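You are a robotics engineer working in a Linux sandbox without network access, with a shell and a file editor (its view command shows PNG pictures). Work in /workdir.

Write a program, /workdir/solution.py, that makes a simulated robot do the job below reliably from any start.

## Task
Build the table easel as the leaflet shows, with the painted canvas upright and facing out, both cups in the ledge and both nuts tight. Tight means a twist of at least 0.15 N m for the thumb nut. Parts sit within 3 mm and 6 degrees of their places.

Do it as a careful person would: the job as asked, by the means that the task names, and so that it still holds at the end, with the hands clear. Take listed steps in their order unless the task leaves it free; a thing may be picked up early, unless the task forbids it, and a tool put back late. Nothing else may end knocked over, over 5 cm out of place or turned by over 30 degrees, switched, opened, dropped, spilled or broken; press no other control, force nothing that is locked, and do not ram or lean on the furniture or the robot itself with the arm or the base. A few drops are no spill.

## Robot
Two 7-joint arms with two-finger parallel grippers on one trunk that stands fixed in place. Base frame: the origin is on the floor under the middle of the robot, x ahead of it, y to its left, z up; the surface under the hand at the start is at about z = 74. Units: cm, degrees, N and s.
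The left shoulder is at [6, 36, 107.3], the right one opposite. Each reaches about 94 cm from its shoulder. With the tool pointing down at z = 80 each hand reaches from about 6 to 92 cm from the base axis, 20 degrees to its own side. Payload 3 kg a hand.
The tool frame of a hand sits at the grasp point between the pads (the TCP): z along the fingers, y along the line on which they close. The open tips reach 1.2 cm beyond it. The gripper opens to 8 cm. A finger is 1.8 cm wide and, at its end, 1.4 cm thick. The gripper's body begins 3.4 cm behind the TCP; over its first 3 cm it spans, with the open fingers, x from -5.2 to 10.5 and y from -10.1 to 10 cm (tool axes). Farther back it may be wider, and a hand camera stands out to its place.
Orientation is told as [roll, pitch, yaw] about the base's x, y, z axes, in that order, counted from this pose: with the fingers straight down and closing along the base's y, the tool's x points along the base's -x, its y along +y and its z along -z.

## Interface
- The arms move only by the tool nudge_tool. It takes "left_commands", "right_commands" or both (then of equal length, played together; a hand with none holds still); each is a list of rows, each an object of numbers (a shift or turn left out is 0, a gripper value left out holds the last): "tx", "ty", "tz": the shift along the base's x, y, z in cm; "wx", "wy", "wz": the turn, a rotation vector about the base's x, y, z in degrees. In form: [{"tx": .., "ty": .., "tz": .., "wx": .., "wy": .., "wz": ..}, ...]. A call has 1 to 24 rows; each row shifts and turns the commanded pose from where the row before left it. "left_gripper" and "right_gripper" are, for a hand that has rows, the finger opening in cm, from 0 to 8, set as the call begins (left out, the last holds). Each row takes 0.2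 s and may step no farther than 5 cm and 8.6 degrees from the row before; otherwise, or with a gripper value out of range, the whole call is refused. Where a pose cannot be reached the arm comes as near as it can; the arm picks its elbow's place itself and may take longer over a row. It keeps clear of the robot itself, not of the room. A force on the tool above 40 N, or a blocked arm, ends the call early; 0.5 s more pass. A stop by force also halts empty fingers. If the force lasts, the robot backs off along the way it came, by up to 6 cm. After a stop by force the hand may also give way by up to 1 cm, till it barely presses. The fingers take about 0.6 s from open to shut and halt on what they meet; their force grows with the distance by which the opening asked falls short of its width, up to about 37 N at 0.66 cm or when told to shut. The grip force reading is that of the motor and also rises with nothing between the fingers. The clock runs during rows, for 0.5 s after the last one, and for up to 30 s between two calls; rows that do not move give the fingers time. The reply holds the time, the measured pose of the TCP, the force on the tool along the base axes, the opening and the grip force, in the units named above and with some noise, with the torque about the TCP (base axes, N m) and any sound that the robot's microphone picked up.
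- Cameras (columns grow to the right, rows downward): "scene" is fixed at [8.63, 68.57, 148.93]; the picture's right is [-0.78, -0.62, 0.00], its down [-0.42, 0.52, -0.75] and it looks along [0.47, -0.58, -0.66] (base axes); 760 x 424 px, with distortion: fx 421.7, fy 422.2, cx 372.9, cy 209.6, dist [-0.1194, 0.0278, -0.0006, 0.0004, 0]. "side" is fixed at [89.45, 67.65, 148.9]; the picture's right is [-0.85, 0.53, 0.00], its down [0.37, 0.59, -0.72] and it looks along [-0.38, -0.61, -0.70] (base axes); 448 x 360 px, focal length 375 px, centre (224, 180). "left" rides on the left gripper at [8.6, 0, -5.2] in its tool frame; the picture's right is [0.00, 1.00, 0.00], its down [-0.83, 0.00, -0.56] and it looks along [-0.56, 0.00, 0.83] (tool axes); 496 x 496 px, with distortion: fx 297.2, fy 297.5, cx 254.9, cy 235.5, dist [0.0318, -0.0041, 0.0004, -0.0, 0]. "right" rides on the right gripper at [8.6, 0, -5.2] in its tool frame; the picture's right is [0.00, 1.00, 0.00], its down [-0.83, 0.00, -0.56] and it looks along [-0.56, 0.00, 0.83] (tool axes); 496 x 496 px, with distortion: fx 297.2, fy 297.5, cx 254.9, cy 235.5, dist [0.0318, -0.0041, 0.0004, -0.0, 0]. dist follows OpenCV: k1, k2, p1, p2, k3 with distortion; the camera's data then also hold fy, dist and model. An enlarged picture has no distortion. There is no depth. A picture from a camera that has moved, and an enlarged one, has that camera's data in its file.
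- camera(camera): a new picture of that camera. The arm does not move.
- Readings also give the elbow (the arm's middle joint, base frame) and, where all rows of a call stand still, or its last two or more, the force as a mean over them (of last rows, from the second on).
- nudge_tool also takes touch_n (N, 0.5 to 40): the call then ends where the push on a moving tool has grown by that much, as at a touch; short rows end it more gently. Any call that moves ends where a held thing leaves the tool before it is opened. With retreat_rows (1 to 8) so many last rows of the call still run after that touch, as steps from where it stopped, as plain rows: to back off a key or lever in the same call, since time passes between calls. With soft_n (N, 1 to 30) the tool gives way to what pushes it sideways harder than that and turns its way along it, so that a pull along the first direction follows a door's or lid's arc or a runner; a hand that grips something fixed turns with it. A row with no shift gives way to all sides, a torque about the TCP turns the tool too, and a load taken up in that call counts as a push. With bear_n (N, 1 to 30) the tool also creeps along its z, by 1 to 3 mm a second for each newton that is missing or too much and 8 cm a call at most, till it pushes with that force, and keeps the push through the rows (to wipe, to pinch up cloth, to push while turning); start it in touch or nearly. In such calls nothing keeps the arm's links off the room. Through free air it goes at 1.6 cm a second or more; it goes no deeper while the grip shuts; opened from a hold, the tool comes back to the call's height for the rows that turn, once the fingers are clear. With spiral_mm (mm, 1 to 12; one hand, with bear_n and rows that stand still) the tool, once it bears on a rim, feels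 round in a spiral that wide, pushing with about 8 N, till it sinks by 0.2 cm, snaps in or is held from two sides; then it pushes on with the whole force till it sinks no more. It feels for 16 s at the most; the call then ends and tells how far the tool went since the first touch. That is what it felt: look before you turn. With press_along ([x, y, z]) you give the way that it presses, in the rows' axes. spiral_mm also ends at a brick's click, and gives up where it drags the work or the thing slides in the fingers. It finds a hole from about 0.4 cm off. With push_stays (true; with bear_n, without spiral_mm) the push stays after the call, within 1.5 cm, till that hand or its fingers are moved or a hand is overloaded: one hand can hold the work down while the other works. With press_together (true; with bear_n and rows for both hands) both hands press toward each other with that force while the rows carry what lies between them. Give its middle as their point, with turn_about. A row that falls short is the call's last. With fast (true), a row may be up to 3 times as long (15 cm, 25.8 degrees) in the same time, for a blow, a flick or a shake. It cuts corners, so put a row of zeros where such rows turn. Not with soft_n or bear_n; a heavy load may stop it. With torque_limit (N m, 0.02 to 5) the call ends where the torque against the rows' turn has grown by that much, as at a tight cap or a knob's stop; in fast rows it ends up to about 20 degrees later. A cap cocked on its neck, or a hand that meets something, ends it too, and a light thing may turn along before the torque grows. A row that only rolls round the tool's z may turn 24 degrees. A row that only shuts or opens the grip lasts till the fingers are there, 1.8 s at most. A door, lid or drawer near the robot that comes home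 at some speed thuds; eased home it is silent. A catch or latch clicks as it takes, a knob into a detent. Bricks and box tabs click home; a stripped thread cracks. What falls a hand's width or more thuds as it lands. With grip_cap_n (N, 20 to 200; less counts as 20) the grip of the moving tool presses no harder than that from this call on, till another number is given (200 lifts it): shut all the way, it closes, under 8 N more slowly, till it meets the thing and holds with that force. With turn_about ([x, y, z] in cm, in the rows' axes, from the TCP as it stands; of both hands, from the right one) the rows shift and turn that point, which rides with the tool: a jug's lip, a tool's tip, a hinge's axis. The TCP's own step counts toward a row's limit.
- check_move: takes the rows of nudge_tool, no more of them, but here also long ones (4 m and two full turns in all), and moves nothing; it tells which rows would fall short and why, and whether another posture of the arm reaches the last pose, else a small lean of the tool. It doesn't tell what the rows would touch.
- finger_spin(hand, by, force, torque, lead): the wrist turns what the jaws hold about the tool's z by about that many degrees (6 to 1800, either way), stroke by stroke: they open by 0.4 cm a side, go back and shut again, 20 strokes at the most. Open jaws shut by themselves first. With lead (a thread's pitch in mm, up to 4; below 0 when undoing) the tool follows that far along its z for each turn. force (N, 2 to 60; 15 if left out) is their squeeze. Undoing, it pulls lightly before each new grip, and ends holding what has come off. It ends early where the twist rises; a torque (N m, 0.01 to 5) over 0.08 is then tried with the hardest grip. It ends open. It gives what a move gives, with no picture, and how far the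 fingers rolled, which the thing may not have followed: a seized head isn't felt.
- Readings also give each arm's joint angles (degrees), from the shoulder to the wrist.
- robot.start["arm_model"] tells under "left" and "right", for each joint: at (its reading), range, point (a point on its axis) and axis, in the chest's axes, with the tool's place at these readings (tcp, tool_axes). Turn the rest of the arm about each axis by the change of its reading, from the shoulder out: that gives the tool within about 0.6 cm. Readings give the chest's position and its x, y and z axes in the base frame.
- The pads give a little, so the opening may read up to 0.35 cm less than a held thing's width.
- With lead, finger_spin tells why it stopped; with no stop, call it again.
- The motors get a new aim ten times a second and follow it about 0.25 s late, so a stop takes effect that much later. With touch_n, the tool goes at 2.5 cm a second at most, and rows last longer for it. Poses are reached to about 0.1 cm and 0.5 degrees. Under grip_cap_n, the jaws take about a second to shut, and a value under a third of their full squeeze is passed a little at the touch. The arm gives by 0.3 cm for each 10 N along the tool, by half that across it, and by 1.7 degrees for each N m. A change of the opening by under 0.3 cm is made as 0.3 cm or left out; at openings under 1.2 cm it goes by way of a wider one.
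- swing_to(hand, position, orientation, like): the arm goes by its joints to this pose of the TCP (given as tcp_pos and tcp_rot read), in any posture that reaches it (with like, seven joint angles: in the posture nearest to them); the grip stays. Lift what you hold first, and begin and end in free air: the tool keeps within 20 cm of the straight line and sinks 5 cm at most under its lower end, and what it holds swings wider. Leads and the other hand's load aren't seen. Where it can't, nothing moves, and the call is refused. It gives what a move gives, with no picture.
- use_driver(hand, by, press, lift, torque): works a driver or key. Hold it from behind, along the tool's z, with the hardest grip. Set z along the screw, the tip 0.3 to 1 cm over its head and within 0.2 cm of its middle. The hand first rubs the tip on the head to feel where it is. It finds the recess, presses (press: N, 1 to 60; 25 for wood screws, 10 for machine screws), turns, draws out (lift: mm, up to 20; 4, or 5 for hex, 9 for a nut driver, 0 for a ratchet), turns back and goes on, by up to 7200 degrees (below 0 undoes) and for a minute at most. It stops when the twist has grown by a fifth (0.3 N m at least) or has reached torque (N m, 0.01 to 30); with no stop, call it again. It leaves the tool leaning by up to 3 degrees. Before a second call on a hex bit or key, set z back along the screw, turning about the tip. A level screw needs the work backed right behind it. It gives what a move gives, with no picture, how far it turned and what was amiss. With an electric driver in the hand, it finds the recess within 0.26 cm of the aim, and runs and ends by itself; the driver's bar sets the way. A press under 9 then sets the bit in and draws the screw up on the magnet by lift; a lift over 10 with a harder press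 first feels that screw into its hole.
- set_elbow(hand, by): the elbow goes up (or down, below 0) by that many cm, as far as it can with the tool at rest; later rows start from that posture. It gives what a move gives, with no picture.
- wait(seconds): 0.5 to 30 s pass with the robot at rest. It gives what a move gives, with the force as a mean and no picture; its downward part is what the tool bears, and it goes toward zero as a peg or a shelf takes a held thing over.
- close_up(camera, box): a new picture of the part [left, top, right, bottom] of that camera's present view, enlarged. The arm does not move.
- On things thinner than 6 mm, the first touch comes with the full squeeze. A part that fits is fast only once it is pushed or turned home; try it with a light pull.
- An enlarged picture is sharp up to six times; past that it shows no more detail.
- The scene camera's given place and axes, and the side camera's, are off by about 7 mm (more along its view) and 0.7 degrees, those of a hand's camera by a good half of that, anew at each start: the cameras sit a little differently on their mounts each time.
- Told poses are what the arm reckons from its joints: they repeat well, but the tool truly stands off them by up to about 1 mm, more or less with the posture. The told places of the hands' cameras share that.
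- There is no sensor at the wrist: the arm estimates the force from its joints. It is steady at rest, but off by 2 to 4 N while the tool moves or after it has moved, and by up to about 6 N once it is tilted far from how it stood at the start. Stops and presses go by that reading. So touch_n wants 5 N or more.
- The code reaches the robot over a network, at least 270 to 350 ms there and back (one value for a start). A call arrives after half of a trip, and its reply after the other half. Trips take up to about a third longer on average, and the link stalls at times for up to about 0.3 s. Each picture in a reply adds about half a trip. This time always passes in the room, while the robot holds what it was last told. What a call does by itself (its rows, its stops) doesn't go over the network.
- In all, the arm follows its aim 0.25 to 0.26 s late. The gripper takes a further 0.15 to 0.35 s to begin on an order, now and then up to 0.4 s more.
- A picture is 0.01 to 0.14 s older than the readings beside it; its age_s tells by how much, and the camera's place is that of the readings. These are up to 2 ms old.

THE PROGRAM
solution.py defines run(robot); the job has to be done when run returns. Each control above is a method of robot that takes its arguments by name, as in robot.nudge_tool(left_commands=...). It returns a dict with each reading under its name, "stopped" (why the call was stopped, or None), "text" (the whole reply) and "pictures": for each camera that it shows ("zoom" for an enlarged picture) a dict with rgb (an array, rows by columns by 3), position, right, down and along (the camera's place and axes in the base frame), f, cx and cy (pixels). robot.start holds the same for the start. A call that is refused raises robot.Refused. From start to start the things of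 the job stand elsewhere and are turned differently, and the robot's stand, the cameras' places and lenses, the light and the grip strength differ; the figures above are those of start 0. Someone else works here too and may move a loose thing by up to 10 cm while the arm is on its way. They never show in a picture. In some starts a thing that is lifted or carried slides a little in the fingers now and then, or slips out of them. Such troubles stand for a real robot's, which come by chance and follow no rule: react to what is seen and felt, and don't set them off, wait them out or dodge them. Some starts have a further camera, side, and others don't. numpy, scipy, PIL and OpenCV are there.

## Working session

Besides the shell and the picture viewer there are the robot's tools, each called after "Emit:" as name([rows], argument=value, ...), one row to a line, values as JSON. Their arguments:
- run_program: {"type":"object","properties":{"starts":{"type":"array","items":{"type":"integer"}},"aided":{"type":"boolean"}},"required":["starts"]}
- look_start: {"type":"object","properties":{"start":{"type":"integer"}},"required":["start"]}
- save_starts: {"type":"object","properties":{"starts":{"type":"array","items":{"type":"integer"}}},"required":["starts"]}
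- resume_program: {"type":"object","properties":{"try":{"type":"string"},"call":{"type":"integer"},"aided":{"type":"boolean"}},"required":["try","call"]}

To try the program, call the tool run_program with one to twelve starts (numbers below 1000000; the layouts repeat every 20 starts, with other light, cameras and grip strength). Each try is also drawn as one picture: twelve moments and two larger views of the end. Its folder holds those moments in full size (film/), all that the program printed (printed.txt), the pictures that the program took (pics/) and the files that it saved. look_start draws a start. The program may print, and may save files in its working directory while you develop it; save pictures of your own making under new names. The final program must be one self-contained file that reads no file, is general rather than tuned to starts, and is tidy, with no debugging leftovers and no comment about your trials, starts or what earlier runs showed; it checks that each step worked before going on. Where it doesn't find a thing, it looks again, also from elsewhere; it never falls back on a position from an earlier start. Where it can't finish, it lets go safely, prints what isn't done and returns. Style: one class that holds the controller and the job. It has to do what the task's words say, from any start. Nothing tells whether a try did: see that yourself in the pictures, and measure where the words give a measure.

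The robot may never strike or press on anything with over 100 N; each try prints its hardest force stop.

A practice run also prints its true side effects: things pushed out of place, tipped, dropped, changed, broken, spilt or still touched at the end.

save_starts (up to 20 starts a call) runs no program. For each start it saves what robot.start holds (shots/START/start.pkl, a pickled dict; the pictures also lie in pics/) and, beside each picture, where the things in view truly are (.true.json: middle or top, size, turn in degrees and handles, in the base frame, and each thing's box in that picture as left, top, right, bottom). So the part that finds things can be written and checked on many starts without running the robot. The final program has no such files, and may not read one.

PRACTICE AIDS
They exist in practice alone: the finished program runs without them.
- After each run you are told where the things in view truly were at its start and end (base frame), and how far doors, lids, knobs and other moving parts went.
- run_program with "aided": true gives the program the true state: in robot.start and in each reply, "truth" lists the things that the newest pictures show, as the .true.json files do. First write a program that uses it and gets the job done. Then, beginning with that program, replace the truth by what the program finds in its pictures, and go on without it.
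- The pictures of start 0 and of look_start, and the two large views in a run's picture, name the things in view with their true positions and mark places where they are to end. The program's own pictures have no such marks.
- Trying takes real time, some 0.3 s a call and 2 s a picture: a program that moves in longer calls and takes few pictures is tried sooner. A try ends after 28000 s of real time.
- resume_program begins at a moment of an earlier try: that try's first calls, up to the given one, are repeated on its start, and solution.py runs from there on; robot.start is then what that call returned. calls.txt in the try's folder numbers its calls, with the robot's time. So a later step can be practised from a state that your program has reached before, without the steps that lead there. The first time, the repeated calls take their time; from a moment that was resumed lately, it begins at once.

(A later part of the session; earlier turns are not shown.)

Emit:
run_program(starts=[160,161,162,163,164,165,166,167,168,169,170,171])

```text
start 160: the program ran to its end; ended at 2288 s after 1075 calls; force stops 0; side effects: none; picture: runs/037_start160/film.png
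truly, at the start (base frame, cm): easel base middle [56.8, 10.8, 76.2], turned -178.0 degrees; front stretcher middle [49.9, 28.9, 75.8], turned -88.0 degrees; upright middle [40.1, 32.1, 75.8], turned -147.0 degrees; corner brace middle [42.5, -7.4, 75.6], turned -109.0 degrees; corner brace middle [42.8, -15.1, 75.6], turned -109.0 degrees; upright middle [45.1, 32.2, 75.8], turned -147.0 degrees; corner brace middle [43.0, -22.8, 75.6], turned -109.0 degrees; corner brace middle [43.2, -30.5, 75.6], turned -109.0 degrees; canvas ledge middle [58.9, 37.8, 75.8], turned 76.0 degrees; painted canvas middle [65.0, -14.7, 82.4], turned -88.0 degrees; clamp rail middle [56.8, -14.4, 75.8], turned -88.0 degrees; dipper cup middle [59.6, -28.7, 76.6], turned 96.0 degrees; dipper cup middle [73.1, -15.4, 75.5], turned 96.0 degrees; thumb nut middle [50.2, -4.6, 75.5], turned 57.0 degrees; thumb nut middle [48.7, -13.3, 75.5], turned -3.0 degrees; folded white t-shirt middle [48.7, -52.0, 77.1], turned -89.0 degrees
truly, at the end (base frame, cm): easel base middle [52.1, 10.0, 76.2], turned -88.0 degrees; front stretcher middle [44.4, 9.8, 77.8], turned 92.0 degrees; upright middle [52.2, 4.0, 88.0], turned 89.0 degrees; corner brace middle [55.1, 16.1, 79.0], turned -88.0 degrees; corner brace middle [55.4, 4.1, 79.0], turned -88.0 degrees; upright middle [51.9, 16.0, 88.0], turned -178.0 degrees; corner brace middle [48.8, 15.9, 79.0], turned 92.0 degrees; corner brace middle [49.1, 3.9, 79.0], turned 92.0 degrees; canvas ledge middle [51.1, 9.9, 82.4], turned -88.0 degrees; painted canvas middle [49.9, 9.9, 90.2], turned -88.0 degrees; clamp rail middle [50.8, 10.0, 98.0], turned -88.0 degrees; dipper cup middle [73.1, -15.4, 75.5], turned 96.0 degrees; thumb nut middle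 [51.3, -1.3, 83.4], turned -141.0 degrees; thumb nut middle [52.1, 4.0, 99.5], turned -176.0 degrees; long grey parts board middle [52.9, 7.0, 75.0], turned -88.0 degrees
[565] Trouble: the right hand did not arrive (the held thing left the tool).
[639] Trouble: the left hand did not arrive (the held thing left the tool).
[779] Trouble: no nut was found.
[849] Trouble: no nut was found.
[923] Trouble: no nut was found.
[999] Trouble: no nut was found.
[1075] Trouble: no nut was found.
[1075] 056, in free_hands
    if self.troubles > CFG.get('tries', 99): raise SystemError('dev: enough')
                                             ^^^^^^^^^^^^^^^^^^^^^^^^^^^^^^^^
SystemError: dev: enough

start 161: the program ran to its end; ended at 1464 s after 681 calls; force stops 0; side effects: none; picture: runs/037_start161/film.png
truly, at the start (base frame, cm): easel base middle [73.2, 7.4, 76.1], turned -101.0 degrees; front stretcher middle [56.9, 29.0, 75.8], turned -90.0 degrees; upright middle [47.2, 32.5, 75.8], turned -170.0 degrees; corner brace middle [48.4, -7.0, 75.6], turned -115.0 degrees; corner brace middle [48.4, -14.7, 75.6], turned -115.0 degrees; upright middle [52.2, 32.5, 75.8], turned -170.0 degrees; corner brace middle [48.4, -22.4, 75.6], turned -115.0 degrees; corner brace middle [48.4, -30.1, 75.6], turned -115.0 degrees; canvas ledge middle [67.9, 34.5, 75.8], turned -80.0 degrees; painted canvas middle [70.7, -15.0, 82.4], turned -90.0 degrees; clamp rail middle [62.5, -14.5, 75.8], turned -90.0 degrees; dipper cup middle [59.8, -32.5, 76.6], turned 70.0 degrees; dipper cup middle [42.3, -0.8, 75.7], turned -15.0 degrees; thumb nut middle [59.3, -3.3, 75.5], turned -85.0 degrees; thumb nut middle [54.1, -3.0, 75.5], turned 63.0 degrees;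 folded white t-shirt middle [53.7, -51.9, 77.1], turned -89.0 degrees
truly, at the end (base frame, cm): easel base middle [54.6, 10.1, 76.2], turned -90.0 degrees; front stretcher middle [46.9, 10.0, 77.8], turned 91.0 degrees; upright middle [54.6, 16.1, 88.0], turned -90.0 degrees; corner brace middle [48.4, -7.0, 75.6], turned -109.0 degrees; corner brace middle [48.4, -14.7, 75.6], turned -109.0 degrees; upright middle [54.7, 4.1, 88.0], turned -90.0 degrees; corner brace middle [51.5, 4.0, 79.0], turned 90.0 degrees; corner brace middle [50.7, 13.1, 77.3], turned -102.0 degrees; canvas ledge middle [67.9, 34.6, 75.8], turned -80.0 degrees; painted canvas middle [70.7, -15.0, 82.4], turned -90.0 degrees; clamp rail middle [62.5, -14.5, 75.8], turned -90.0 degrees; dipper cup middle [59.8, -32.5, 76.6], turned 70.0 degrees; dipper cup middle [55.0, -11.0, 76.6], turned -14.0 degrees; thumb nut middle [55.0, -17.0, 75.5], turned -86.0 degrees; thumb nut middle [66.9, -29.2, 75.5], turned 61.0 degrees; long grey parts board middle [59.2, 7.0, 75.0], turned -90.0 degrees
[187] Trouble: the right hand did not arrive (the held thing left the tool).
[278] Trouble: the left hand did not arrive (the held thing left the tool).
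[345] Trouble: the left hand did not arrive (the held thing left the tool).
[536] Trouble: the right hand did not arrive (the held thing left the tool).
[614] Trouble: no hand can take the brace where it lies.
[637] Trouble: no hand can take the brace where it lies.
[659] Trouble: no hand can take the brace where it lies.
[681] Trouble: no hand can take the brace where it lies.
[681] 056, in free_hands
    if self.troubles > CFG.get('tries', 99): raise SystemError('dev: enough')
                                             ^^^^^^^^^^^^^^^^^^^^^^^^^^^^^^^^
SystemError: dev: enough

start 162: the program ran to its end; ended at 1070 s after 511 calls; force stops 0; side effects: none; picture: runs/037_start162/film.png
truly, at the start (base frame, cm): easel base middle [64.9, 17.0, 76.2], turned -90.0 degrees; front stretcher middle [60.6, 39.0, 75.8], turned -90.0 degrees; upright middle [50.9, 42.5, 75.8], turned -144.0 degrees; corner brace middle [52.2, 3.0, 75.6], turned -110.0 degrees; corner brace middle [52.2, -4.7, 75.6], turned -110.0 degrees; upright middle [55.9, 42.5, 75.8], turned -144.0 degrees; corner brace middle [52.2, -12.4, 75.6], turned -110.0 degrees; corner brace middle [52.2, -20.1, 75.6], turned -110.0 degrees; canvas ledge middle [71.3, 44.6, 75.8], turned 113.0 degrees; painted canvas middle [74.4, -5.0, 82.4], turned -90.0 degrees; clamp rail middle [66.2, -4.5, 75.8], turned -90.0 degrees; dipper cup middle [48.1, 21.6, 76.6], turned 78.0 degrees; dipper cup middle [69.0, -18.5, 76.6], turned 59.0 degrees; thumb nut middle [59.1, 3.5, 75.5], turned 90.0 degrees; thumb nut middle [59.1, -2.5, 75.5], turned 90.0 degrees; folded white t-shirt middle [58.7, -41.9, 77.1], turned -89.0 degrees
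truly, at the end (base frame, cm): easel base middle [58.5, 20.1, 76.2], turned -90.0 degrees; front stretcher middle [50.8, 20.2, 77.8], turned 90.0 degrees; upright middle [58.5, 26.1, 88.0], turned -90.0 degrees; corner brace middle [52.2, 3.0, 75.6], turned -108.0 degrees; corner brace middle [57.9, 23.5, 78.7], turned 98.0 degrees; upright middle [58.5, 14.2, 88.0], turned -90.0 degrees; corner brace middle [52.2, -12.4, 75.6], turned -108.0 degrees; corner brace middle [55.4, 14.1, 79.0], turned 90.0 degrees; canvas ledge middle [71.3, 44.6, 75.8], turned 113.0 degrees; painted canvas middle [74.4, -5.0, 82.4], turned -90.0 degrees; clamp rail middle [66.2, -4.5, 75.8], turned -90.0 degrees; dipper cup middle [59.0, -9.0, 76.6], turned 80.0 degrees; dipper cup middle [69.0, -18.5, 76.6], turned 59.0 degrees; thumb nut middle [61.0, -19.0, 75.5], turned 86.0 degrees; thumb nut middle [59.1, -2.5, 75.5], turned 90.0 degrees
[252] Trouble: the left hand did not arrive (stopped in row 9 (left hand): the held thing left the tool).
[367] Trouble: the right hand did not arrive (the held thing left the tool).
[442] Trouble: no hand can take the brace where it lies.
[467] Trouble: no hand can take the brace where it lies.
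[489] Trouble: no hand can take the brace where it lies.
[511] Trouble: no hand can take the brace where it lies.
[511] 056, in free_hands
    if self.troubles > CFG.get('tries', 99): raise SystemError('dev: enough')
                                             ^^^^^^^^^^^^^^^^^^^^^^^^^^^^^^^^
SystemError: dev: enough

start 163: the program ran to its end; ended at 1467 s after 716 calls; force stops 0; side effects: none; picture: runs/037_start163/film.png
truly, at the start (base frame, cm): easel base middle [57.8, 8.9, 76.1], turned -92.0 degrees; front stretcher middle [45.1, 29.7, 75.8], turned -91.0 degrees; upright middle [35.4, 33.5, 75.8], turned -165.0 degrees; corner brace middle [35.7, -6.1, 75.6], turned -114.0 degrees; corner brace middle [35.5, -13.8, 75.6], turned -114.0 degrees; upright middle [40.4, 33.4, 75.8], turned -165.0 degrees; corner brace middle [35.3, -21.5, 75.6], turned -114.0 degrees; corner brace middle [35.1, -29.2, 75.6], turned -114.0 degrees; canvas ledge middle [53.9, 33.0, 75.8], turned -91.0 degrees; painted canvas middle [57.7, -14.6, 82.4], turned -91.0 degrees; clamp rail middle [49.6, -13.9, 75.8], turned -91.0 degrees; dipper cup middle [35.3, 1.1, 76.6], turned -85.0 degrees; dipper cup middle [40.7, -37.5, 75.5], turned -4.0 degrees; thumb nut middle [41.8, -3.8, 75.5], turned -147.0 degrees; thumb nut middle [41.9, -14.5, 75.5], turned -78.0 degrees; long grey parts board middle [46.8, 7.7, 75.0], turned -91.0 degrees
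truly, at the end (base frame, cm): easel base middle [51.4, 10.5, 76.2], turned -91.0 degrees; front stretcher middle [43.8, 10.7, 77.8], turned 89.0 degrees; upright middle [51.2, 4.5, 88.0], turned -92.0 degrees; corner brace middle [54.7, 16.4, 79.0], turned -91.0 degrees; corner brace middle [54.5, 4.5, 79.0], turned -91.0 degrees; upright middle [51.5, 16.5, 88.0], turned 179.0 degrees; corner brace middle [48.4, 16.6, 79.0], turned 89.0 degrees; corner brace middle [48.1, 4.6, 79.0], turned 89.0 degrees; canvas ledge middle [50.3, 10.6, 82.4], turned -92.0 degrees; painted canvas middle [49.2, 10.6, 90.2], turned -92.0 degrees; clamp rail middle [43.0, 7.1, 80.0], turned -92.0 degrees; dipper cup middle [34.3, -12.1, 76.6], turned -86.0 degrees; dipper cup middle [40.7, -37.5, 75.5], turned -4.0 degrees; thumb nut middle [42.4, -8.3, 75.5], turned -146.0 degrees; thumb nut middle [42.0, -14.5, 75.5], turned -78.0 degrees; leaflet middle [84.4, 2.8, 87.3], turned -92.0 degrees
[23] Trouble: the canvas was not found.
[554] Trouble: the left hand did not arrive (the held thing left the tool).
[647] Trouble: no hand can take the rail where it lies.
[672] Trouble: no hand can take the rail where it lies.
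[694] Trouble: no hand can take the rail where it lies.
[716] Trouble: no hand can take the rail where it lies.
[716] 056, in free_hands
    if self.troubles > CFG.get('tries', 99): raise SystemError('dev: enough')
                                             ^^^^^^^^^^^^^^^^^^^^^^^^^^^^^^^^
SystemError: dev: enough

start 164: the program ran to its end; ended at 1842 s after 907 calls; force stops 0; side effects: none; picture: runs/037_start164/film.png
truly, at the start (base frame, cm): easel base middle [62.9, 17.9, 76.2], turned 97.0 degrees; front stretcher middle [53.9, 36.6, 75.8], turned -90.0 degrees; upright middle [44.2, 40.2, 75.8], turned -163.0 degrees; corner brace middle [45.4, 0.6, 75.6], turned -112.0 degrees; corner brace middle [45.4, -7.1, 75.6], turned -112.0 degrees; upright middle [49.2, 40.2, 75.8], turned -163.0 degrees; corner brace middle [45.4, -14.8, 75.6], turned -112.0 degrees; corner brace middle [45.4, -22.5, 75.6], turned -112.0 degrees; canvas ledge middle [71.0, 42.7, 75.8], turned 28.0 degrees; painted canvas middle [67.7, -7.4, 82.4], turned -90.0 degrees; clamp rail middle [59.5, -6.9, 75.8], turned -90.0 degrees; dipper cup middle [56.3, -25.3, 76.6], turned -121.0 degrees; dipper cup middle [43.5, 9.7, 76.6], turned -46.0 degrees; thumb nut middle [54.5, 4.1, 75.5], turned -86.0 degrees; thumb nut middle [50.7, -5.5, 75.5], turned -155.0 degrees; long grey parts board middle [56.2, 14.6, 75.0], turned -90.0 degrees
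truly, at the end (base frame, cm): easel base middle [52.1, 17.7, 76.2], turned -90.0 degrees; front stretcher middle [44.4, 17.7, 77.8], turned -90.0 degrees; upright middle [52.0, 11.7, 88.0], turned 180.0 degrees; corner brace middle [55.2, 11.7, 79.0], turned -90.0 degrees; corner brace middle [55.2, 23.7, 79.0], turned -90.0 degrees; upright middle [52.0, 23.7, 88.0], turned 0.0 degrees; corner brace middle [48.9, 23.7, 79.0], turned 90.0 degrees; corner brace middle [48.9, 11.7, 79.0], turned 90.0 degrees; canvas ledge middle [50.9, 17.8, 82.4], turned -90.0 degrees; painted canvas middle [60.0, 9.0, 79.9], turned 180.0 degrees; clamp rail middle [59.5, -6.9, 75.8], turned -90.0 degrees; dipper cup middle [56.3, -25.3, 76.6], turned -121.0 degrees; dipper cup middle [52.1, -11.3, 76.6], turned -45.0 degrees; thumb nut middle [64.0, -21.4, 75.5], turned -90.0 degrees; thumb nut middle [50.7, -5.5, 75.5], turned -155.0 degrees
[254] Trouble: the right hand did not arrive (the held thing left the tool).
[569] Trouble: the left hand did not arrive (the held thing left the tool).
[728] Trouble: the left hand did not arrive (the held thing left the tool).
[810] Trouble: the right hand did not arrive (the held thing left the tool).
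[840] Trouble: the canvas is not where it was expected.
[863] Trouble: the canvas was not found.
[885] Trouble: the canvas was not found.
[907] Trouble: the canvas was not found.
[907] 056, in free_hands
    if self.troubles > CFG.get('tries', 99): raise SystemError('dev: enough')
                                             ^^^^^^^^^^^^^^^^^^^^^^^^^^^^^^^^
SystemError: dev: enough

start 165: the program ran to its end; ended at 2247 s after 1044 calls; force stops 3, the hardest at 44 N; side effects: none; picture: runs/037_start165/film.png
truly, at the start (base frame, cm): easel base middle [44.7, 21.7, 76.2], turned -88.0 degrees; front stretcher middle [39.7, 43.6, 75.8], turned -88.0 degrees; upright middle [29.9, 46.8, 75.8], turned -165.0 degrees; corner brace middle [32.3, 7.3, 75.6], turned -110.0 degrees; corner brace middle [32.6, -0.4, 75.6], turned -110.0 degrees; upright middle [34.9, 46.9, 75.8], turned -165.0 degrees; corner brace middle [32.8, -8.1, 75.6], turned -110.0 degrees; corner brace middle [33.1, -15.8, 75.6], turned -110.0 degrees; canvas ledge middle [57.0, 51.0, 75.8], turned 56.0 degrees; painted canvas middle [54.8, 0.0, 82.4], turned -88.0 degrees; clamp rail middle [46.6, 0.2, 75.8], turned -88.0 degrees; dipper cup middle [53.3, -10.9, 76.6], turned -77.0 degrees; dipper cup middle [41.3, -14.9, 76.6], turned 35.0 degrees; thumb nut middle [39.3, 8.0, 75.5], turned 92.0 degrees; thumb nut middle [40.4, -0.9, 75.5], turned -112.0 degrees; long grey parts board middle [42.7, 21.6, 75.0], turned -88.0 degrees
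truly, at the end (base frame, cm): easel base middle [47.1, 24.8, 76.2], turned -88.0 degrees; front stretcher middle [39.5, 24.6, 77.8], turned -88.0 degrees; upright middle [47.3, 18.8, 88.0], turned 2.0 degrees; corner brace middle [53.0, 18.9, 80.0], turned -88.0 degrees; corner brace middle [32.8, 3.3, 77.4], turned -88.0 degrees; upright middle [47.0, 30.8, 88.0], turned 2.0 degrees; corner brace middle [43.8, 30.7, 79.0], turned 92.0 degrees; corner brace middle [44.2, 18.7, 79.0], turned 92.0 degrees; canvas ledge middle [57.0, 51.0, 75.8], turned 56.0 degrees; painted canvas middle [54.9, 0.0, 82.4], turned -88.0 degrees; clamp rail middle [46.6, 0.3, 75.8], turned -88.0 degrees; dipper cup middle [53.3, -10.8, 76.6], turned -77.0 degrees; dipper cup middle [41.3, -14.9, 76.6], turned 35.0 degrees; thumb nut middle [39.3, 8.0, 75.5], turned 92.0 degrees; thumb nut middle [33.5, -8.6, 75.5], turned -109.0 degrees; folded white t-shirt middle [38.7, -37.0, 77.1], turned -89.0 degrees
[75] Trouble: the base is not where it was expected.
[204] Trouble: the left hand did not arrive (the held thing left the tool).
[519] Trouble: the left hand did not arrive (the held thing left the tool).
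[650] Trouble: the left hand was stopped (stopped in row 3 (left hand): the force on the tool passed its limit at 43 N (the readings are from after the stop)).
[784] Trouble: the left hand was stopped (stopped in row 3 (left hand): the force on the tool passed its limit at 44 N (the readings are from after the stop)).
[912] Trouble: the left hand was stopped (stopped in row 3 (left hand): the force on the tool passed its limit at 43 N (the readings are from after the stop)).
[1044] Trouble: no hand can take the brace where it lies.
[1044] 056, in free_hands
    if self.troubles > CFG.get('tries', 99): raise SystemError('dev: enough')
                                             ^^^^^^^^^^^^^^^^^^^^^^^^^^^^^^^^
SystemError: dev: enough

start 166: the program ran to its end; ended at 1487 s after 718 calls; force stops 0; side effects: none; picture: runs/037_start166/film.png
truly, at the start (base frame, cm): easel base middle [55.4, 7.2, 76.2], turned 171.0 degrees; front stretcher middle [50.0, 28.6, 75.8], turned -95.0 degrees; upright middle [40.7, 33.0, 75.8], turned -155.0 degrees; corner brace middle [38.2, -6.5, 75.6], turned -115.0 degrees; corner brace middle [37.5, -14.1, 75.6], turned -115.0 degrees; upright middle [45.7, 32.5, 75.8], turned -155.0 degrees; corner brace middle [36.8, -21.8, 75.6], turned -115.0 degrees; corner brace middle [36.1, -29.5, 75.6], turned -115.0 degrees; canvas ledge middle [61.2, 34.3, 75.8], turned -106.0 degrees; painted canvas middle [59.7, -16.5, 82.4], turned -95.0 degrees; clamp rail middle [51.6, -15.3, 75.8], turned -95.0 degrees; dipper cup middle [36.9, 1.1, 76.6], turned -170.0 degrees; dipper cup middle [43.8, -23.8, 76.6], turned -159.0 degrees; thumb nut middle [43.3, -7.0, 75.5], turned 5.0 degrees; thumb nut middle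 [44.7, -12.6, 75.5], turned 85.0 degrees; long grey parts board middle [50.3, 6.5, 75.0], turned -95.0 degrees
truly, at the end (base frame, cm): easel base middle [52.5, 9.0, 76.2], turned -94.0 degrees; front stretcher middle [44.8, 9.4, 77.8], turned 86.0 degrees; upright middle [52.8, 15.0, 88.0], turned -93.0 degrees; corner brace middle [56.0, 14.8, 79.0], turned -93.0 degrees; corner brace middle [55.3, 2.8, 79.0], turned -93.0 degrees; upright middle [52.1, 3.0, 88.0], turned -93.0 degrees; corner brace middle [49.7, 15.2, 79.0], turned 87.0 degrees; corner brace middle [48.9, 3.2, 79.0], turned 86.0 degrees; canvas ledge middle [39.3, 15.6, 77.1], turned -131.0 degrees; painted canvas middle [59.7, -16.5, 82.4], turned -95.0 degrees; clamp rail middle [51.6, -15.2, 75.8], turned -95.0 degrees; dipper cup middle [46.6, -31.4, 76.6], turned -170.0 degrees; dipper cup middle [43.8, -23.8, 76.6], turned -159.0 degrees; thumb nut middle [41.9, -16.9, 75.5], turned 4.0 degrees; thumb nut middle [44.7, -12.6, 75.5], turned 85.0 degrees; leaflet middle [82.6, 5.9, 87.3], turned -96.0 degrees
[479] Trouble: the left hand did not arrive (the held thing left the tool).
[579] Trouble: the left hand was stopped (stopped in row 5 (left hand): the held thing left the tool).
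[619] Trouble: the ledge is not where it was expected.
[694] Trouble: no hand can take the ledge where it lies.
[718] Trouble: no hand can take the ledge where it lies.
[718] 056, in free_hands
    if self.troubles > CFG.get('tries', 99): raise SystemError('dev: enough')
                                             ^^^^^^^^^^^^^^^^^^^^^^^^^^^^^^^^
SystemError: dev: enough

start 167: the program ran to its end; ended at 1672 s after 818 calls; force stops 0; side effects: easel canvas on the floor; picture: runs/037_start167/film.png
truly, at the start (base frame, cm): easel base middle [47.9, 17.4, 76.1], turned -88.0 degrees; front stretcher middle [55.4, 38.7, 75.8], turned -89.0 degrees; upright middle [45.6, 42.0, 75.8], turned -33.0 degrees; corner brace middle [47.7, 2.5, 75.6], turned -105.0 degrees; corner brace middle [47.8, -5.2, 75.6], turned -105.0 degrees; upright middle [50.6, 42.1, 75.8], turned -33.0 degrees; corner brace middle [48.0, -12.9, 75.6], turned -105.0 degrees; corner brace middle [48.2, -20.6, 75.6], turned -105.0 degrees; canvas ledge middle [70.3, 45.7, 75.8], turned -68.0 degrees; painted canvas middle [70.1, -5.1, 82.4], turned -89.0 degrees; clamp rail middle [61.9, -4.7, 75.8], turned -89.0 degrees; dipper cup middle [58.9, -17.0, 76.6], turned -84.0 degrees; dipper cup middle [68.9, -16.2, 76.6], turned 25.0 degrees; thumb nut middle [54.6, 3.1, 75.5], turned 91.0 degrees; thumb nut middle [53.6, -4.9, 75.5], turned -3.0 degrees; folded white t-shirt middle [53.7, -42.0, 77.1], turned -89.0 degrees
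truly, at the end (base frame, cm): easel base middle [53.7, 19.8, 76.2], turned -89.0 degrees; front stretcher middle [46.0, 19.6, 77.8], turned 91.0 degrees; upright middle [53.6, 25.7, 88.0], turned -179.0 degrees; corner brace middle [50.4, 25.7, 79.0], turned 91.0 degrees; corner brace middle [56.9, 13.9, 79.0], turned -89.0 degrees; upright middle [53.9, 13.8, 88.0], turned -89.0 degrees; corner brace middle [50.7, 13.7, 79.0], turned 91.0 degrees; corner brace middle [56.8, 25.8, 79.0], turned -89.0 degrees; canvas ledge middle [52.8, 19.7, 82.4], turned -89.0 degrees; painted canvas middle [44.1, 15.9, 0.8], turned 125.0 degrees; clamp rail middle [61.9, -4.7, 75.8], turned -89.0 degrees; dipper cup middle [59.0, -17.0, 76.6], turned -84.0 degrees; dipper cup middle [68.9, -16.2, 76.6], turned 25.0 degrees; thumb nut middle [54.4, 0.7, 75.5], turned 90.0 degrees; thumb nut middle [53.6, -4.9, 75.5], turned -3.0 degrees
[126] Trouble: the left hand did not arrive (stopped in row 4 (left hand): the held thing left the tool).
[320] Trouble: the left hand did not arrive (stopped in row 7 (left hand): the held thing left the tool).
[571] Trouble: the ledge is not where it was expected.
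[712] Trouble: the right hand did not arrive (the held thing left the tool).
[745] Trouble: the canvas is not where it was expected.
[770] Trouble: the canvas was not found.
[794] Trouble: the canvas was not found.
[818] Trouble: the canvas was not found.
[818] 056, in free_hands
    if self.troubles > CFG.get('tries', 99): raise SystemError('dev: enough')
                                             ^^^^^^^^^^^^^^^^^^^^^^^^^^^^^^^^
SystemError: dev: enough

start 168: the program ran to its end; ended at 2373 s after 1133 calls; force stops 0; side effects: easel canvas on the floor; picture: runs/037_start168/film.png
truly, at the start (base frame, cm): easel base middle [60.0, 12.3, 76.2], turned -93.0 degrees; front stretcher middle [56.6, 34.5, 75.8], turned -93.0 degrees; upright middle [47.1, 38.4, 75.8], turned -137.0 degrees; corner brace middle [46.6, -1.1, 75.6], turned -112.0 degrees; corner brace middle [46.3, -8.8, 75.6], turned -112.0 degrees; upright middle [52.1, 38.2, 75.8], turned -137.0 degrees; corner brace middle [45.9, -16.5, 75.6], turned -112.0 degrees; corner brace middle [45.6, -24.2, 75.6], turned -112.0 degrees; canvas ledge middle [65.6, 37.6, 75.8], turned -93.0 degrees; painted canvas middle [68.5, -10.1, 82.4], turned -93.0 degrees; clamp rail middle [60.3, -9.2, 75.8], turned -93.0 degrees; dipper cup middle [44.8, 16.6, 76.6], turned -34.0 degrees; dipper cup middle [56.8, -22.1, 76.6], turned 167.0 degrees; thumb nut middle [54.2, 0.8, 75.5], turned -48.0 degrees; thumb nut middle [54.2, -8.7, 75.5], turned -100.0 degrees; folded white t-shirt middle [53.7, -47.0, 77.1], turned -89.0 degrees
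truly, at the end (base frame, cm): easel base middle [53.6, 15.5, 76.2], turned -93.0 degrees; front stretcher middle [45.9, 15.9, 77.8], turned 87.0 degrees; upright middle [53.3, 9.6, 88.0], turned -94.0 degrees; corner brace middle [57.1, 21.3, 79.0], turned -93.0 degrees; corner brace middle [50.8, 21.7, 79.0], turned 87.0 degrees; upright middle [53.9, 21.5, 88.0], turned 176.0 degrees; corner brace middle [50.2, 9.7, 79.0], turned 87.0 degrees; corner brace middle [56.5, 9.3, 79.0], turned -93.0 degrees; canvas ledge middle [52.6, 15.7, 82.4], turned -94.0 degrees; painted canvas middle [17.4, 19.9, 4.5], turned -169.0 degrees; clamp rail middle [61.1, 1.8, 77.4], turned -131.0 degrees; dipper cup middle [66.4, -24.1, 76.6], turned -39.0 degrees; dipper cup middle [56.9, -22.1, 76.6], turned 167.0 degrees; thumb nut middle [52.7, -15.5, 75.5], turned -50.0 degrees; thumb nut middle [49.0, -7.4, 75.5], turned -99.0 degrees; long grey parts board middle [58.0, 12.4, 75.0], turned -93.0 degrees
[203] Trouble: the left hand did not arrive (the held thing left the tool).
[255] Trouble: no hand can take the upright where it lies.
[279] Trouble: no hand can take the upright where it lies.
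[352] Trouble: the upright is not where it was expected.
[453] Trouble: the right hand did not arrive (the held thing left the tool).
[534] Trouble: the fingers met something on their way round the brace.
[857] Trouble: the left hand did not arrive (the held thing left the tool).
[966] Trouble: the right hand did not arrive (the held thing left the tool).
[1060] Trouble: no hand can take the rail where it lies.
[1085] Trouble: no hand can take the rail where it lies.
[1109] Trouble: no hand can take the rail where it lies.
[1133] Trouble: no hand can take the rail where it lies.
[1133] 056, in free_hands
    if self.troubles > CFG.get('tries', 99): raise SystemError('dev: enough')
                                             ^^^^^^^^^^^^^^^^^^^^^^^^^^^^^^^^
SystemError: dev: enough

start 169: the program ran to its end; ended at 2834 s after 1200 calls; force stops 1, the hardest at 48 N; side effects: none; picture: runs/037_start169/film.png
truly, at the start (base frame, cm): easel base middle [52.2, 21.7, 76.2], turned -91.0 degrees; front stretcher middle [48.1, 43.7, 75.8], turned -91.0 degrees; upright middle [38.5, 47.3, 75.8], turned -164.0 degrees; corner brace middle [39.3, 7.8, 75.6], turned -112.0 degrees; corner brace middle [39.2, 0.1, 75.6], turned -112.0 degrees; upright middle [43.5, 47.3, 75.8], turned -164.0 degrees; corner brace middle [39.1, -7.6, 75.6], turned -112.0 degrees; corner brace middle [39.0, -15.3, 75.6], turned -112.0 degrees; canvas ledge middle [64.8, 52.1, 75.8], turned -129.0 degrees; painted canvas middle [61.4, -0.4, 82.4], turned -91.0 degrees; clamp rail middle [53.3, 0.1, 75.8], turned -91.0 degrees; dipper cup middle [57.8, -14.6, 76.6], turned -86.0 degrees; dipper cup middle [46.4, -5.4, 76.6], turned 70.0 degrees; thumb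 nut middle [47.9, 10.5, 75.5], turned 161.0 degrees; thumb nut middle [44.7, 0.9, 75.5], turned 13.0 degrees; folded white t-shirt middle [48.7, -36.9, 77.1], turned -89.0 degrees
truly, at the end (base frame, cm): easel base middle [52.1, 24.7, 76.2], turned -91.0 degrees; front stretcher middle [44.5, 24.8, 77.8], turned -91.0 degrees; upright middle [52.0, 18.7, 88.0], turned 177.0 degrees; corner brace middle [49.1, 30.7, 79.0], turned 89.0 degrees; corner brace middle [55.4, 30.6, 79.0], turned -91.0 degrees; upright middle [52.3, 30.7, 88.0], turned -4.0 degrees; corner brace middle [55.2, 18.6, 79.0], turned -91.0 degrees; corner brace middle [48.9, 18.7, 79.0], turned 89.0 degrees; canvas ledge middle [51.2, 24.7, 82.4], turned -91.0 degrees; painted canvas middle [50.0, 24.7, 90.2], turned -91.0 degrees; clamp rail middle [51.0, 24.8, 98.0], turned -91.0 degrees; dipper cup middle [51.0, 13.7, 84.0], turned 179.0 degrees; dipper cup middle [51.4, 35.6, 84.0], turned 163.0 degrees; thumb nut middle [52.3, 30.7, 99.5], turned 15.0 degrees; thumb nut middle [52.0, 18.7, 99.5], turned -40.0 degrees; dotted petal middle [56.2, -77.0, 74.9], turned -11.0 degrees
[119] Trouble: the fingers met something on their way round the stretcher.
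[210] Trouble: the left hand did not arrive (the held thing left the tool).
[300] Trouble: the left hand did not arrive (the held thing left the tool).
[305] Trouble: the left hand did not arrive (stopped in row 7 (left hand): the force on the tool passed its limit at 48 N (the readings are from after the stop)).
[437] Trouble: the left hand did not arrive (stopped in row 6 (left hand): the held thing left the tool).
[570] Trouble: the left hand did not arrive (the held thing left the tool).
[730] Trouble: the left hand did not arrive (the held thing left the tool).
[872] Trouble: the left hand did not arrive (the held thing left the tool).
[1200] FINISHED

start 170: the program ran to its end; ended at 2103 s after 991 calls; force stops 0; side effects: none; picture: runs/037_start170/film.png
truly, at the start (base frame, cm): easel base middle [60.1, 12.1, 76.2], turned -90.0 degrees; front stretcher middle [55.6, 34.1, 75.8], turned -90.0 degrees; upright middle [45.9, 37.5, 75.8], turned -155.0 degrees; corner brace middle [47.4, -2.0, 75.6], turned -110.0 degrees; corner brace middle [47.4, -9.7, 75.6], turned -110.0 degrees; upright middle [50.9, 37.6, 75.8], turned -155.0 degrees; corner brace middle [47.5, -17.4, 75.6], turned -110.0 degrees; corner brace middle [47.5, -25.1, 75.6], turned -110.0 degrees; canvas ledge middle [73.7, 39.2, 75.7], turned 65.0 degrees; painted canvas middle [69.7, -9.8, 82.4], turned -90.0 degrees; clamp rail middle [61.5, -9.4, 75.8], turned -90.0 degrees; dipper cup middle [75.9, 5.8, 75.7], turned 18.0 degrees; dipper cup middle [39.0, 8.7, 75.5], turned 93.0 degrees; thumb nut middle [47.6, 5.9, 75.5], turned -43.0 degrees; thumb nut middle [55.4, 0.5, 75.5], turned -7.0 degrees; folded white t-shirt middle [53.7, -46.9, 77.1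], turned -89.0 degrees
truly, at the end (base frame, cm): easel base middle [53.6, 15.0, 76.2], turned -90.0 degrees; front stretcher middle [45.9, 15.0, 77.8], turned 90.0 degrees; upright middle [53.6, 21.2, 88.0], turned -180.0 degrees; corner brace middle [56.8, 21.0, 79.0], turned -90.0 degrees; corner brace middle [56.8, 9.0, 79.0], turned -90.0 degrees; upright middle [53.7, 9.2, 88.0], turned -90.0 degrees; corner brace middle [50.5, 21.0, 79.0], turned 90.0 degrees; corner brace middle [50.5, 9.0, 79.0], turned 91.0 degrees; canvas ledge middle [52.7, 15.2, 82.4], turned -90.0 degrees; painted canvas middle [51.6, 15.2, 90.2], turned -90.0 degrees; clamp rail middle [46.1, 12.4, 80.0], turned -89.0 degrees; dipper cup middle [75.9, 5.8, 75.7], turned 18.0 degrees; dipper cup middle [54.1, -5.4, 76.4], turned 92.0 degrees; thumb nut middle [56.2, -23.9, 75.5], turned -44.0 degrees; thumb nut middle [54.1, -11.9, 75.5], turned -12.0 degrees; long grey parts board middle [58.1, 12.1, 75.0], turned -90.0 degrees
[749] Trouble: the right hand did not arrive (the held thing left the tool).
[867] Trouble: no hand can take the rail where it lies.
[933] Trouble: no hand can take the rail where it lies.
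[967] Trouble: no hand can take the rail where it lies.
[991] Trouble: no hand can take the rail where it lies.
[991] 056, in free_hands
    if self.troubles > CFG.get('tries', 99): raise SystemError('dev: enough')
                                             ^^^^^^^^^^^^^^^^^^^^^^^^^^^^^^^^
SystemError: dev: enough

start 171: the program ran to its end; ended at 1148 s after 570 calls; force stops 0; side effects: none; picture: runs/037_start171/film.png
truly, at the start (base frame, cm): easel base middle [54.1, 23.2, 76.2], turned -94.0 degrees; front stretcher middle [45.1, 44.1, 75.8], turned -90.0 degrees; upright middle [35.4, 47.7, 75.8], turned -166.0 degrees; corner brace middle [36.3, 8.2, 75.6], turned -113.0 degrees; corner brace middle [36.3, 0.5, 75.6], turned -113.0 degrees; upright middle [40.4, 47.7, 75.8], turned -166.0 degrees; corner brace middle [36.2, -7.2, 75.6], turned -113.0 degrees; corner brace middle [36.1, -14.9, 75.6], turned -113.0 degrees; canvas ledge middle [55.2, 47.3, 75.8], turned -90.0 degrees; painted canvas middle [58.5, 0.0, 82.4], turned -90.0 degrees; clamp rail middle [50.3, 0.6, 75.8], turned -90.0 degrees; dipper cup middle [56.0, -15.2, 76.6], turned -66.0 degrees; dipper cup middle [66.9, 10.9, 75.5], turned -90.0 degrees; thumb nut middle [43.3, 8.6, 75.5], turned 90.0 degrees; thumb nut middle [43.2, 2.6, 75.5], turned 90.0 degrees; long grey parts board middle [47.2, 22.1, 75.0], turned -90.0 degrees
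truly, at the end (base frame, cm): easel base middle [51.8, 25.1, 76.2], turned -91.0 degrees; front stretcher middle [44.1, 25.2, 77.8], turned -91.0 degrees; upright middle [51.7, 19.1, 88.0], turned 179.0 degrees; corner brace middle [54.9, 19.0, 79.0], turned -90.0 degrees; corner brace middle [55.0, 31.1, 79.0], turned -91.0 degrees; upright middle [51.9, 31.1, 88.0], turned 179.0 degrees; corner brace middle [48.7, 31.1, 79.0], turned 89.0 degrees; corner brace middle [48.6, 19.2, 79.0], turned 89.0 degrees; canvas ledge middle [64.0, 31.5, 76.9], turned -73.0 degrees; painted canvas middle [58.5, 0.0, 82.4], turned -90.0 degrees; clamp rail middle [50.3, 0.6, 75.8], turned -90.0 degrees; dipper cup middle [56.0, -15.2, 76.6], turned -66.0 degrees; dipper cup middle [66.9, 10.9, 75.5], turned -90.0 degrees; thumb nut middle [43.0, -3.8, 75.5], turned 90.0 degrees; thumb nut middle [43.3, 2.7, 75.5], turned 90.0 degrees; leaflet middle [80.5, 9.3, 87.3], turned -101.0 degrees
[442] Trouble: the left hand did not arrive (the held thing left the tool).
[504] Trouble: no hand can take the ledge where it lies.
[526] Trouble: no hand can take the ledge where it lies.
[548] Trouble: no hand can take the ledge where it lies.
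[570] Trouble: no hand can take the ledge where it lies.
[570] 056, in free_hands
    if self.troubles > CFG.get('tries', 99): raise SystemError('dev: enough')
                                             ^^^^^^^^^^^^^^^^^^^^^^^^^^^^^^^^
SystemError: dev: enough
```

```bash
cd /workdir; for d in runs/037_*; do echo "== ${d##*_}"; grep -E "DROP|identify|missing \['" $d/log.txt | sed 's/  */ /g; s/array//g' | awk '!/missing/ || !m[$3]++' | cut -c1-130; done; ls runs/037_start160/film | tail -4
```

```text
== start160
[565] DROP rail [ 56.8 -14.5 94.1] on base [24.5 3.8 19.2]
[639] DROP nut [ 51.7 -0. 104.7] on base [10. -0.8 29.7]
[712] identify nut []
[712] missing ['nut']
[849] identify nut []
[923] identify nut []
[999] identify nut []
[1075] identify nut []
== start161
[187] DROP stretcher [50.1 2.2 90.9] on base [ 7.8 -4.4 16. ]
[278] DROP upright [52.6 27. 89.3] on base [-17. -1.9 14.3]
[345] DROP upright [54.2 22.2 91.6] on base [-12.3 -0.5 16.7]
[418] identify upright [(([54.5, 13. , 83.6]), ([-0. , 0.73, 0.68]))]
[536] DROP brace [ 48.2 16.3 101.8] on base [-6.2 -6.5 26.8]
[614] identify brace [(([50.7, 13.2, 77.3]), ([-0.62, 0.74, 0.28]))]
== start162
[367] DROP brace [52.8 21.6 99.8] on base [-1.5 -5.9 24.9]
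[442] identify brace [(([57.9, 23.4, 78.7]), ([-0. , 0.86, -0.52]))]
== start163
[554] DROP rail [ 44.6 2.5 104.2] on base [ 8.1 -6.4 29.4]
[624] identify rail [(([42.9, 7.1, 80. ]), ([0. , 0.01, 1. ]))]
== start164
[254] DROP upright [46.7 23.4 99. ] on base [-5.9 -5.3 24.2]
[569] DROP brace [ 58.9 23.7 102.6] on base [-6.1 6.8 27.7]
[641] identify brace [(([56.3, 23.8, 80. ]), ([-0. , -0.73, 0.68]))]
[728] DROP ledge [71.1 42.5 89.3] on base [-24.9 19. 14.5]
[810] DROP canvas [ 67.6 -7.4 107.5] on base [25. 15.4 32.7]
== start165
[204] DROP upright [ 52.7 19.1 102. ] on base [ 5.9 5.6 27.2]
[288] identify upright [(([42. , 37.9, 77.3]), ([-0. , 0.98, -0.18]))]
[519] DROP brace [53.9 19.2 97.5] on base [ 5.8 6.6 22.8]
[591] identify brace []
[615] identify brace []
[615] missing ['brace']
[735] identify brace []
[761] identify brace []
[866] identify brace []
[892] identify brace [(([33.6, 3.3, 77.2]), ([ 0., -0., 1.]))]
[996] identify brace [(([31.9, 2.5, 73.5]), ([ 0.74, -0.36, -0.57]))]
[1021] identify brace []
== start166
[479] DROP ledge [ 54. 18.1 107.3] on base [-9. 0.9 32.4]
[548] identify ledge [(([52.6, 22.7, 86.8]), ([0.84, 0.01, 0.54]))]
[694] identify ledge [(([39.3, 15.6, 77.1]), ([-0.08, -0.42, -0.9 ]))]
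== start167
[653] identify ledge [(([52. , 19.1, 98. ]), ([-0. , 0.4 , 0.92]))]
[712] DROP canvas [ 51.9 15.1 110.3] on base [ 4.6 -1.8 35.4]
== start168
[203] DROP upright [52.6 29. 90.2] on base [-13.5 -1.7 15.3]
[453] DROP brace [46.9 10. 94.3] on base [ 5.9 -6.5 19.3]
[523] identify brace [(([49.9, 6.8, 77. ]), ([-0.65, 0.76, 0.04]))]
[857] DROP ledge [65.6 37.5 94.1] on base [-22.6 10.9 19.2]
[966] DROP rail [ 55.5 -1.8 104.6] on base [17.1 2.9 29.8]
[1037] identify rail [(([61.2, 1.7, 77.3]), ([ 0., 1., -0.]))]
== start169
[210] DROP upright [55.7 21. 92.3] on base [ 3.6 3.7 17.4]
[300] DROP upright [ 52.2 36.6 101.2] on base [-11.8 -0. 26.3]
[570] DROP brace [ 58.7 18.7 101.4] on base [ 5.9 6.5 26.5]
[643] identify brace [(([58.5, 18.8, 79.8]), ([ 0., -0., 1.]))]
[730] DROP brace [ 58.7 30.6 102.6] on base [-5.9 6.6 27.7]
[803] identify brace [(([58.6, 30.9, 79.9]), ([ 0.01, -0. , 1. ]))]
[872] DROP ledge [50.6 55.6 95. ] on base [-30.7 -1.9 20.1]
== start170
[749] DROP rail [ 49.6 7.9 105.8] on base [ 7.2 -4.2 30.8]
[867] identify rail [(([46.1, 12.5, 80. ]), ([-0. , 0.01, -1. ]))]
[867] missing ['cup']
== start171
[442] DROP ledge [ 52.8 36.3 105.6] on base [-11. 0.8 30.6]
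[504] identify ledge [(([64.1, 31.7, 77. ]), ([-0.04, 0.6 , -0.8 ]))]
08_1216s.png
09_1519s.png
10_1888s.png
11_2288s.png
```

```bash
cd /workdir && wc -l src/*.py && cat tmp/dev.json && ls runs && df -h . | tail -1
```

```text
   343 src/a_model.py
   296 src/b_motion.py
     5 src/build.py
   218 src/c_vision.py
   277 src/d_find.py
    81 src/d_search.py
    21 src/devtools.py
   197 src/e_plan.py
   383 src/f_handle.py
   119 src/g_job.py
    14 src/h_build.py
    18 src/x_cups.py
   163 src/x_dev.py
    18 src/x_run1.py
    14 src/x_survey.py
    18 src/x_t.py
  2185 total
{"verbose":1,"tries":4,"drop":{"max":5,"spread":9,"p":{"stretcher":0.8,"upright":0.6,"brace":0.3,"ledge":0.7,"canvas":0.35,"rail":0.7,"nut":0.6,"cup":0.7},"range":[0.3,1]}}
031_start101
031_start102
031_start103
031_start104
031_start105
031_start106
034_start122
034_start124
034_start125
034_start127
034_start129
034_start130
034_start131
034_start132
034_start133
034_start136
035_start140
035_start142
035_start148
035_start152
035_start154
035_start155
035_start156
035_start157
035_start158
035_start159
036_start142
037_start160
037_start161
037_start162
037_start163
037_start164
037_start165
037_start166
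037_start167
037_start168
037_start169
037_start170
037_start171
/dev/vda        252G   17G   65G  21% /
```

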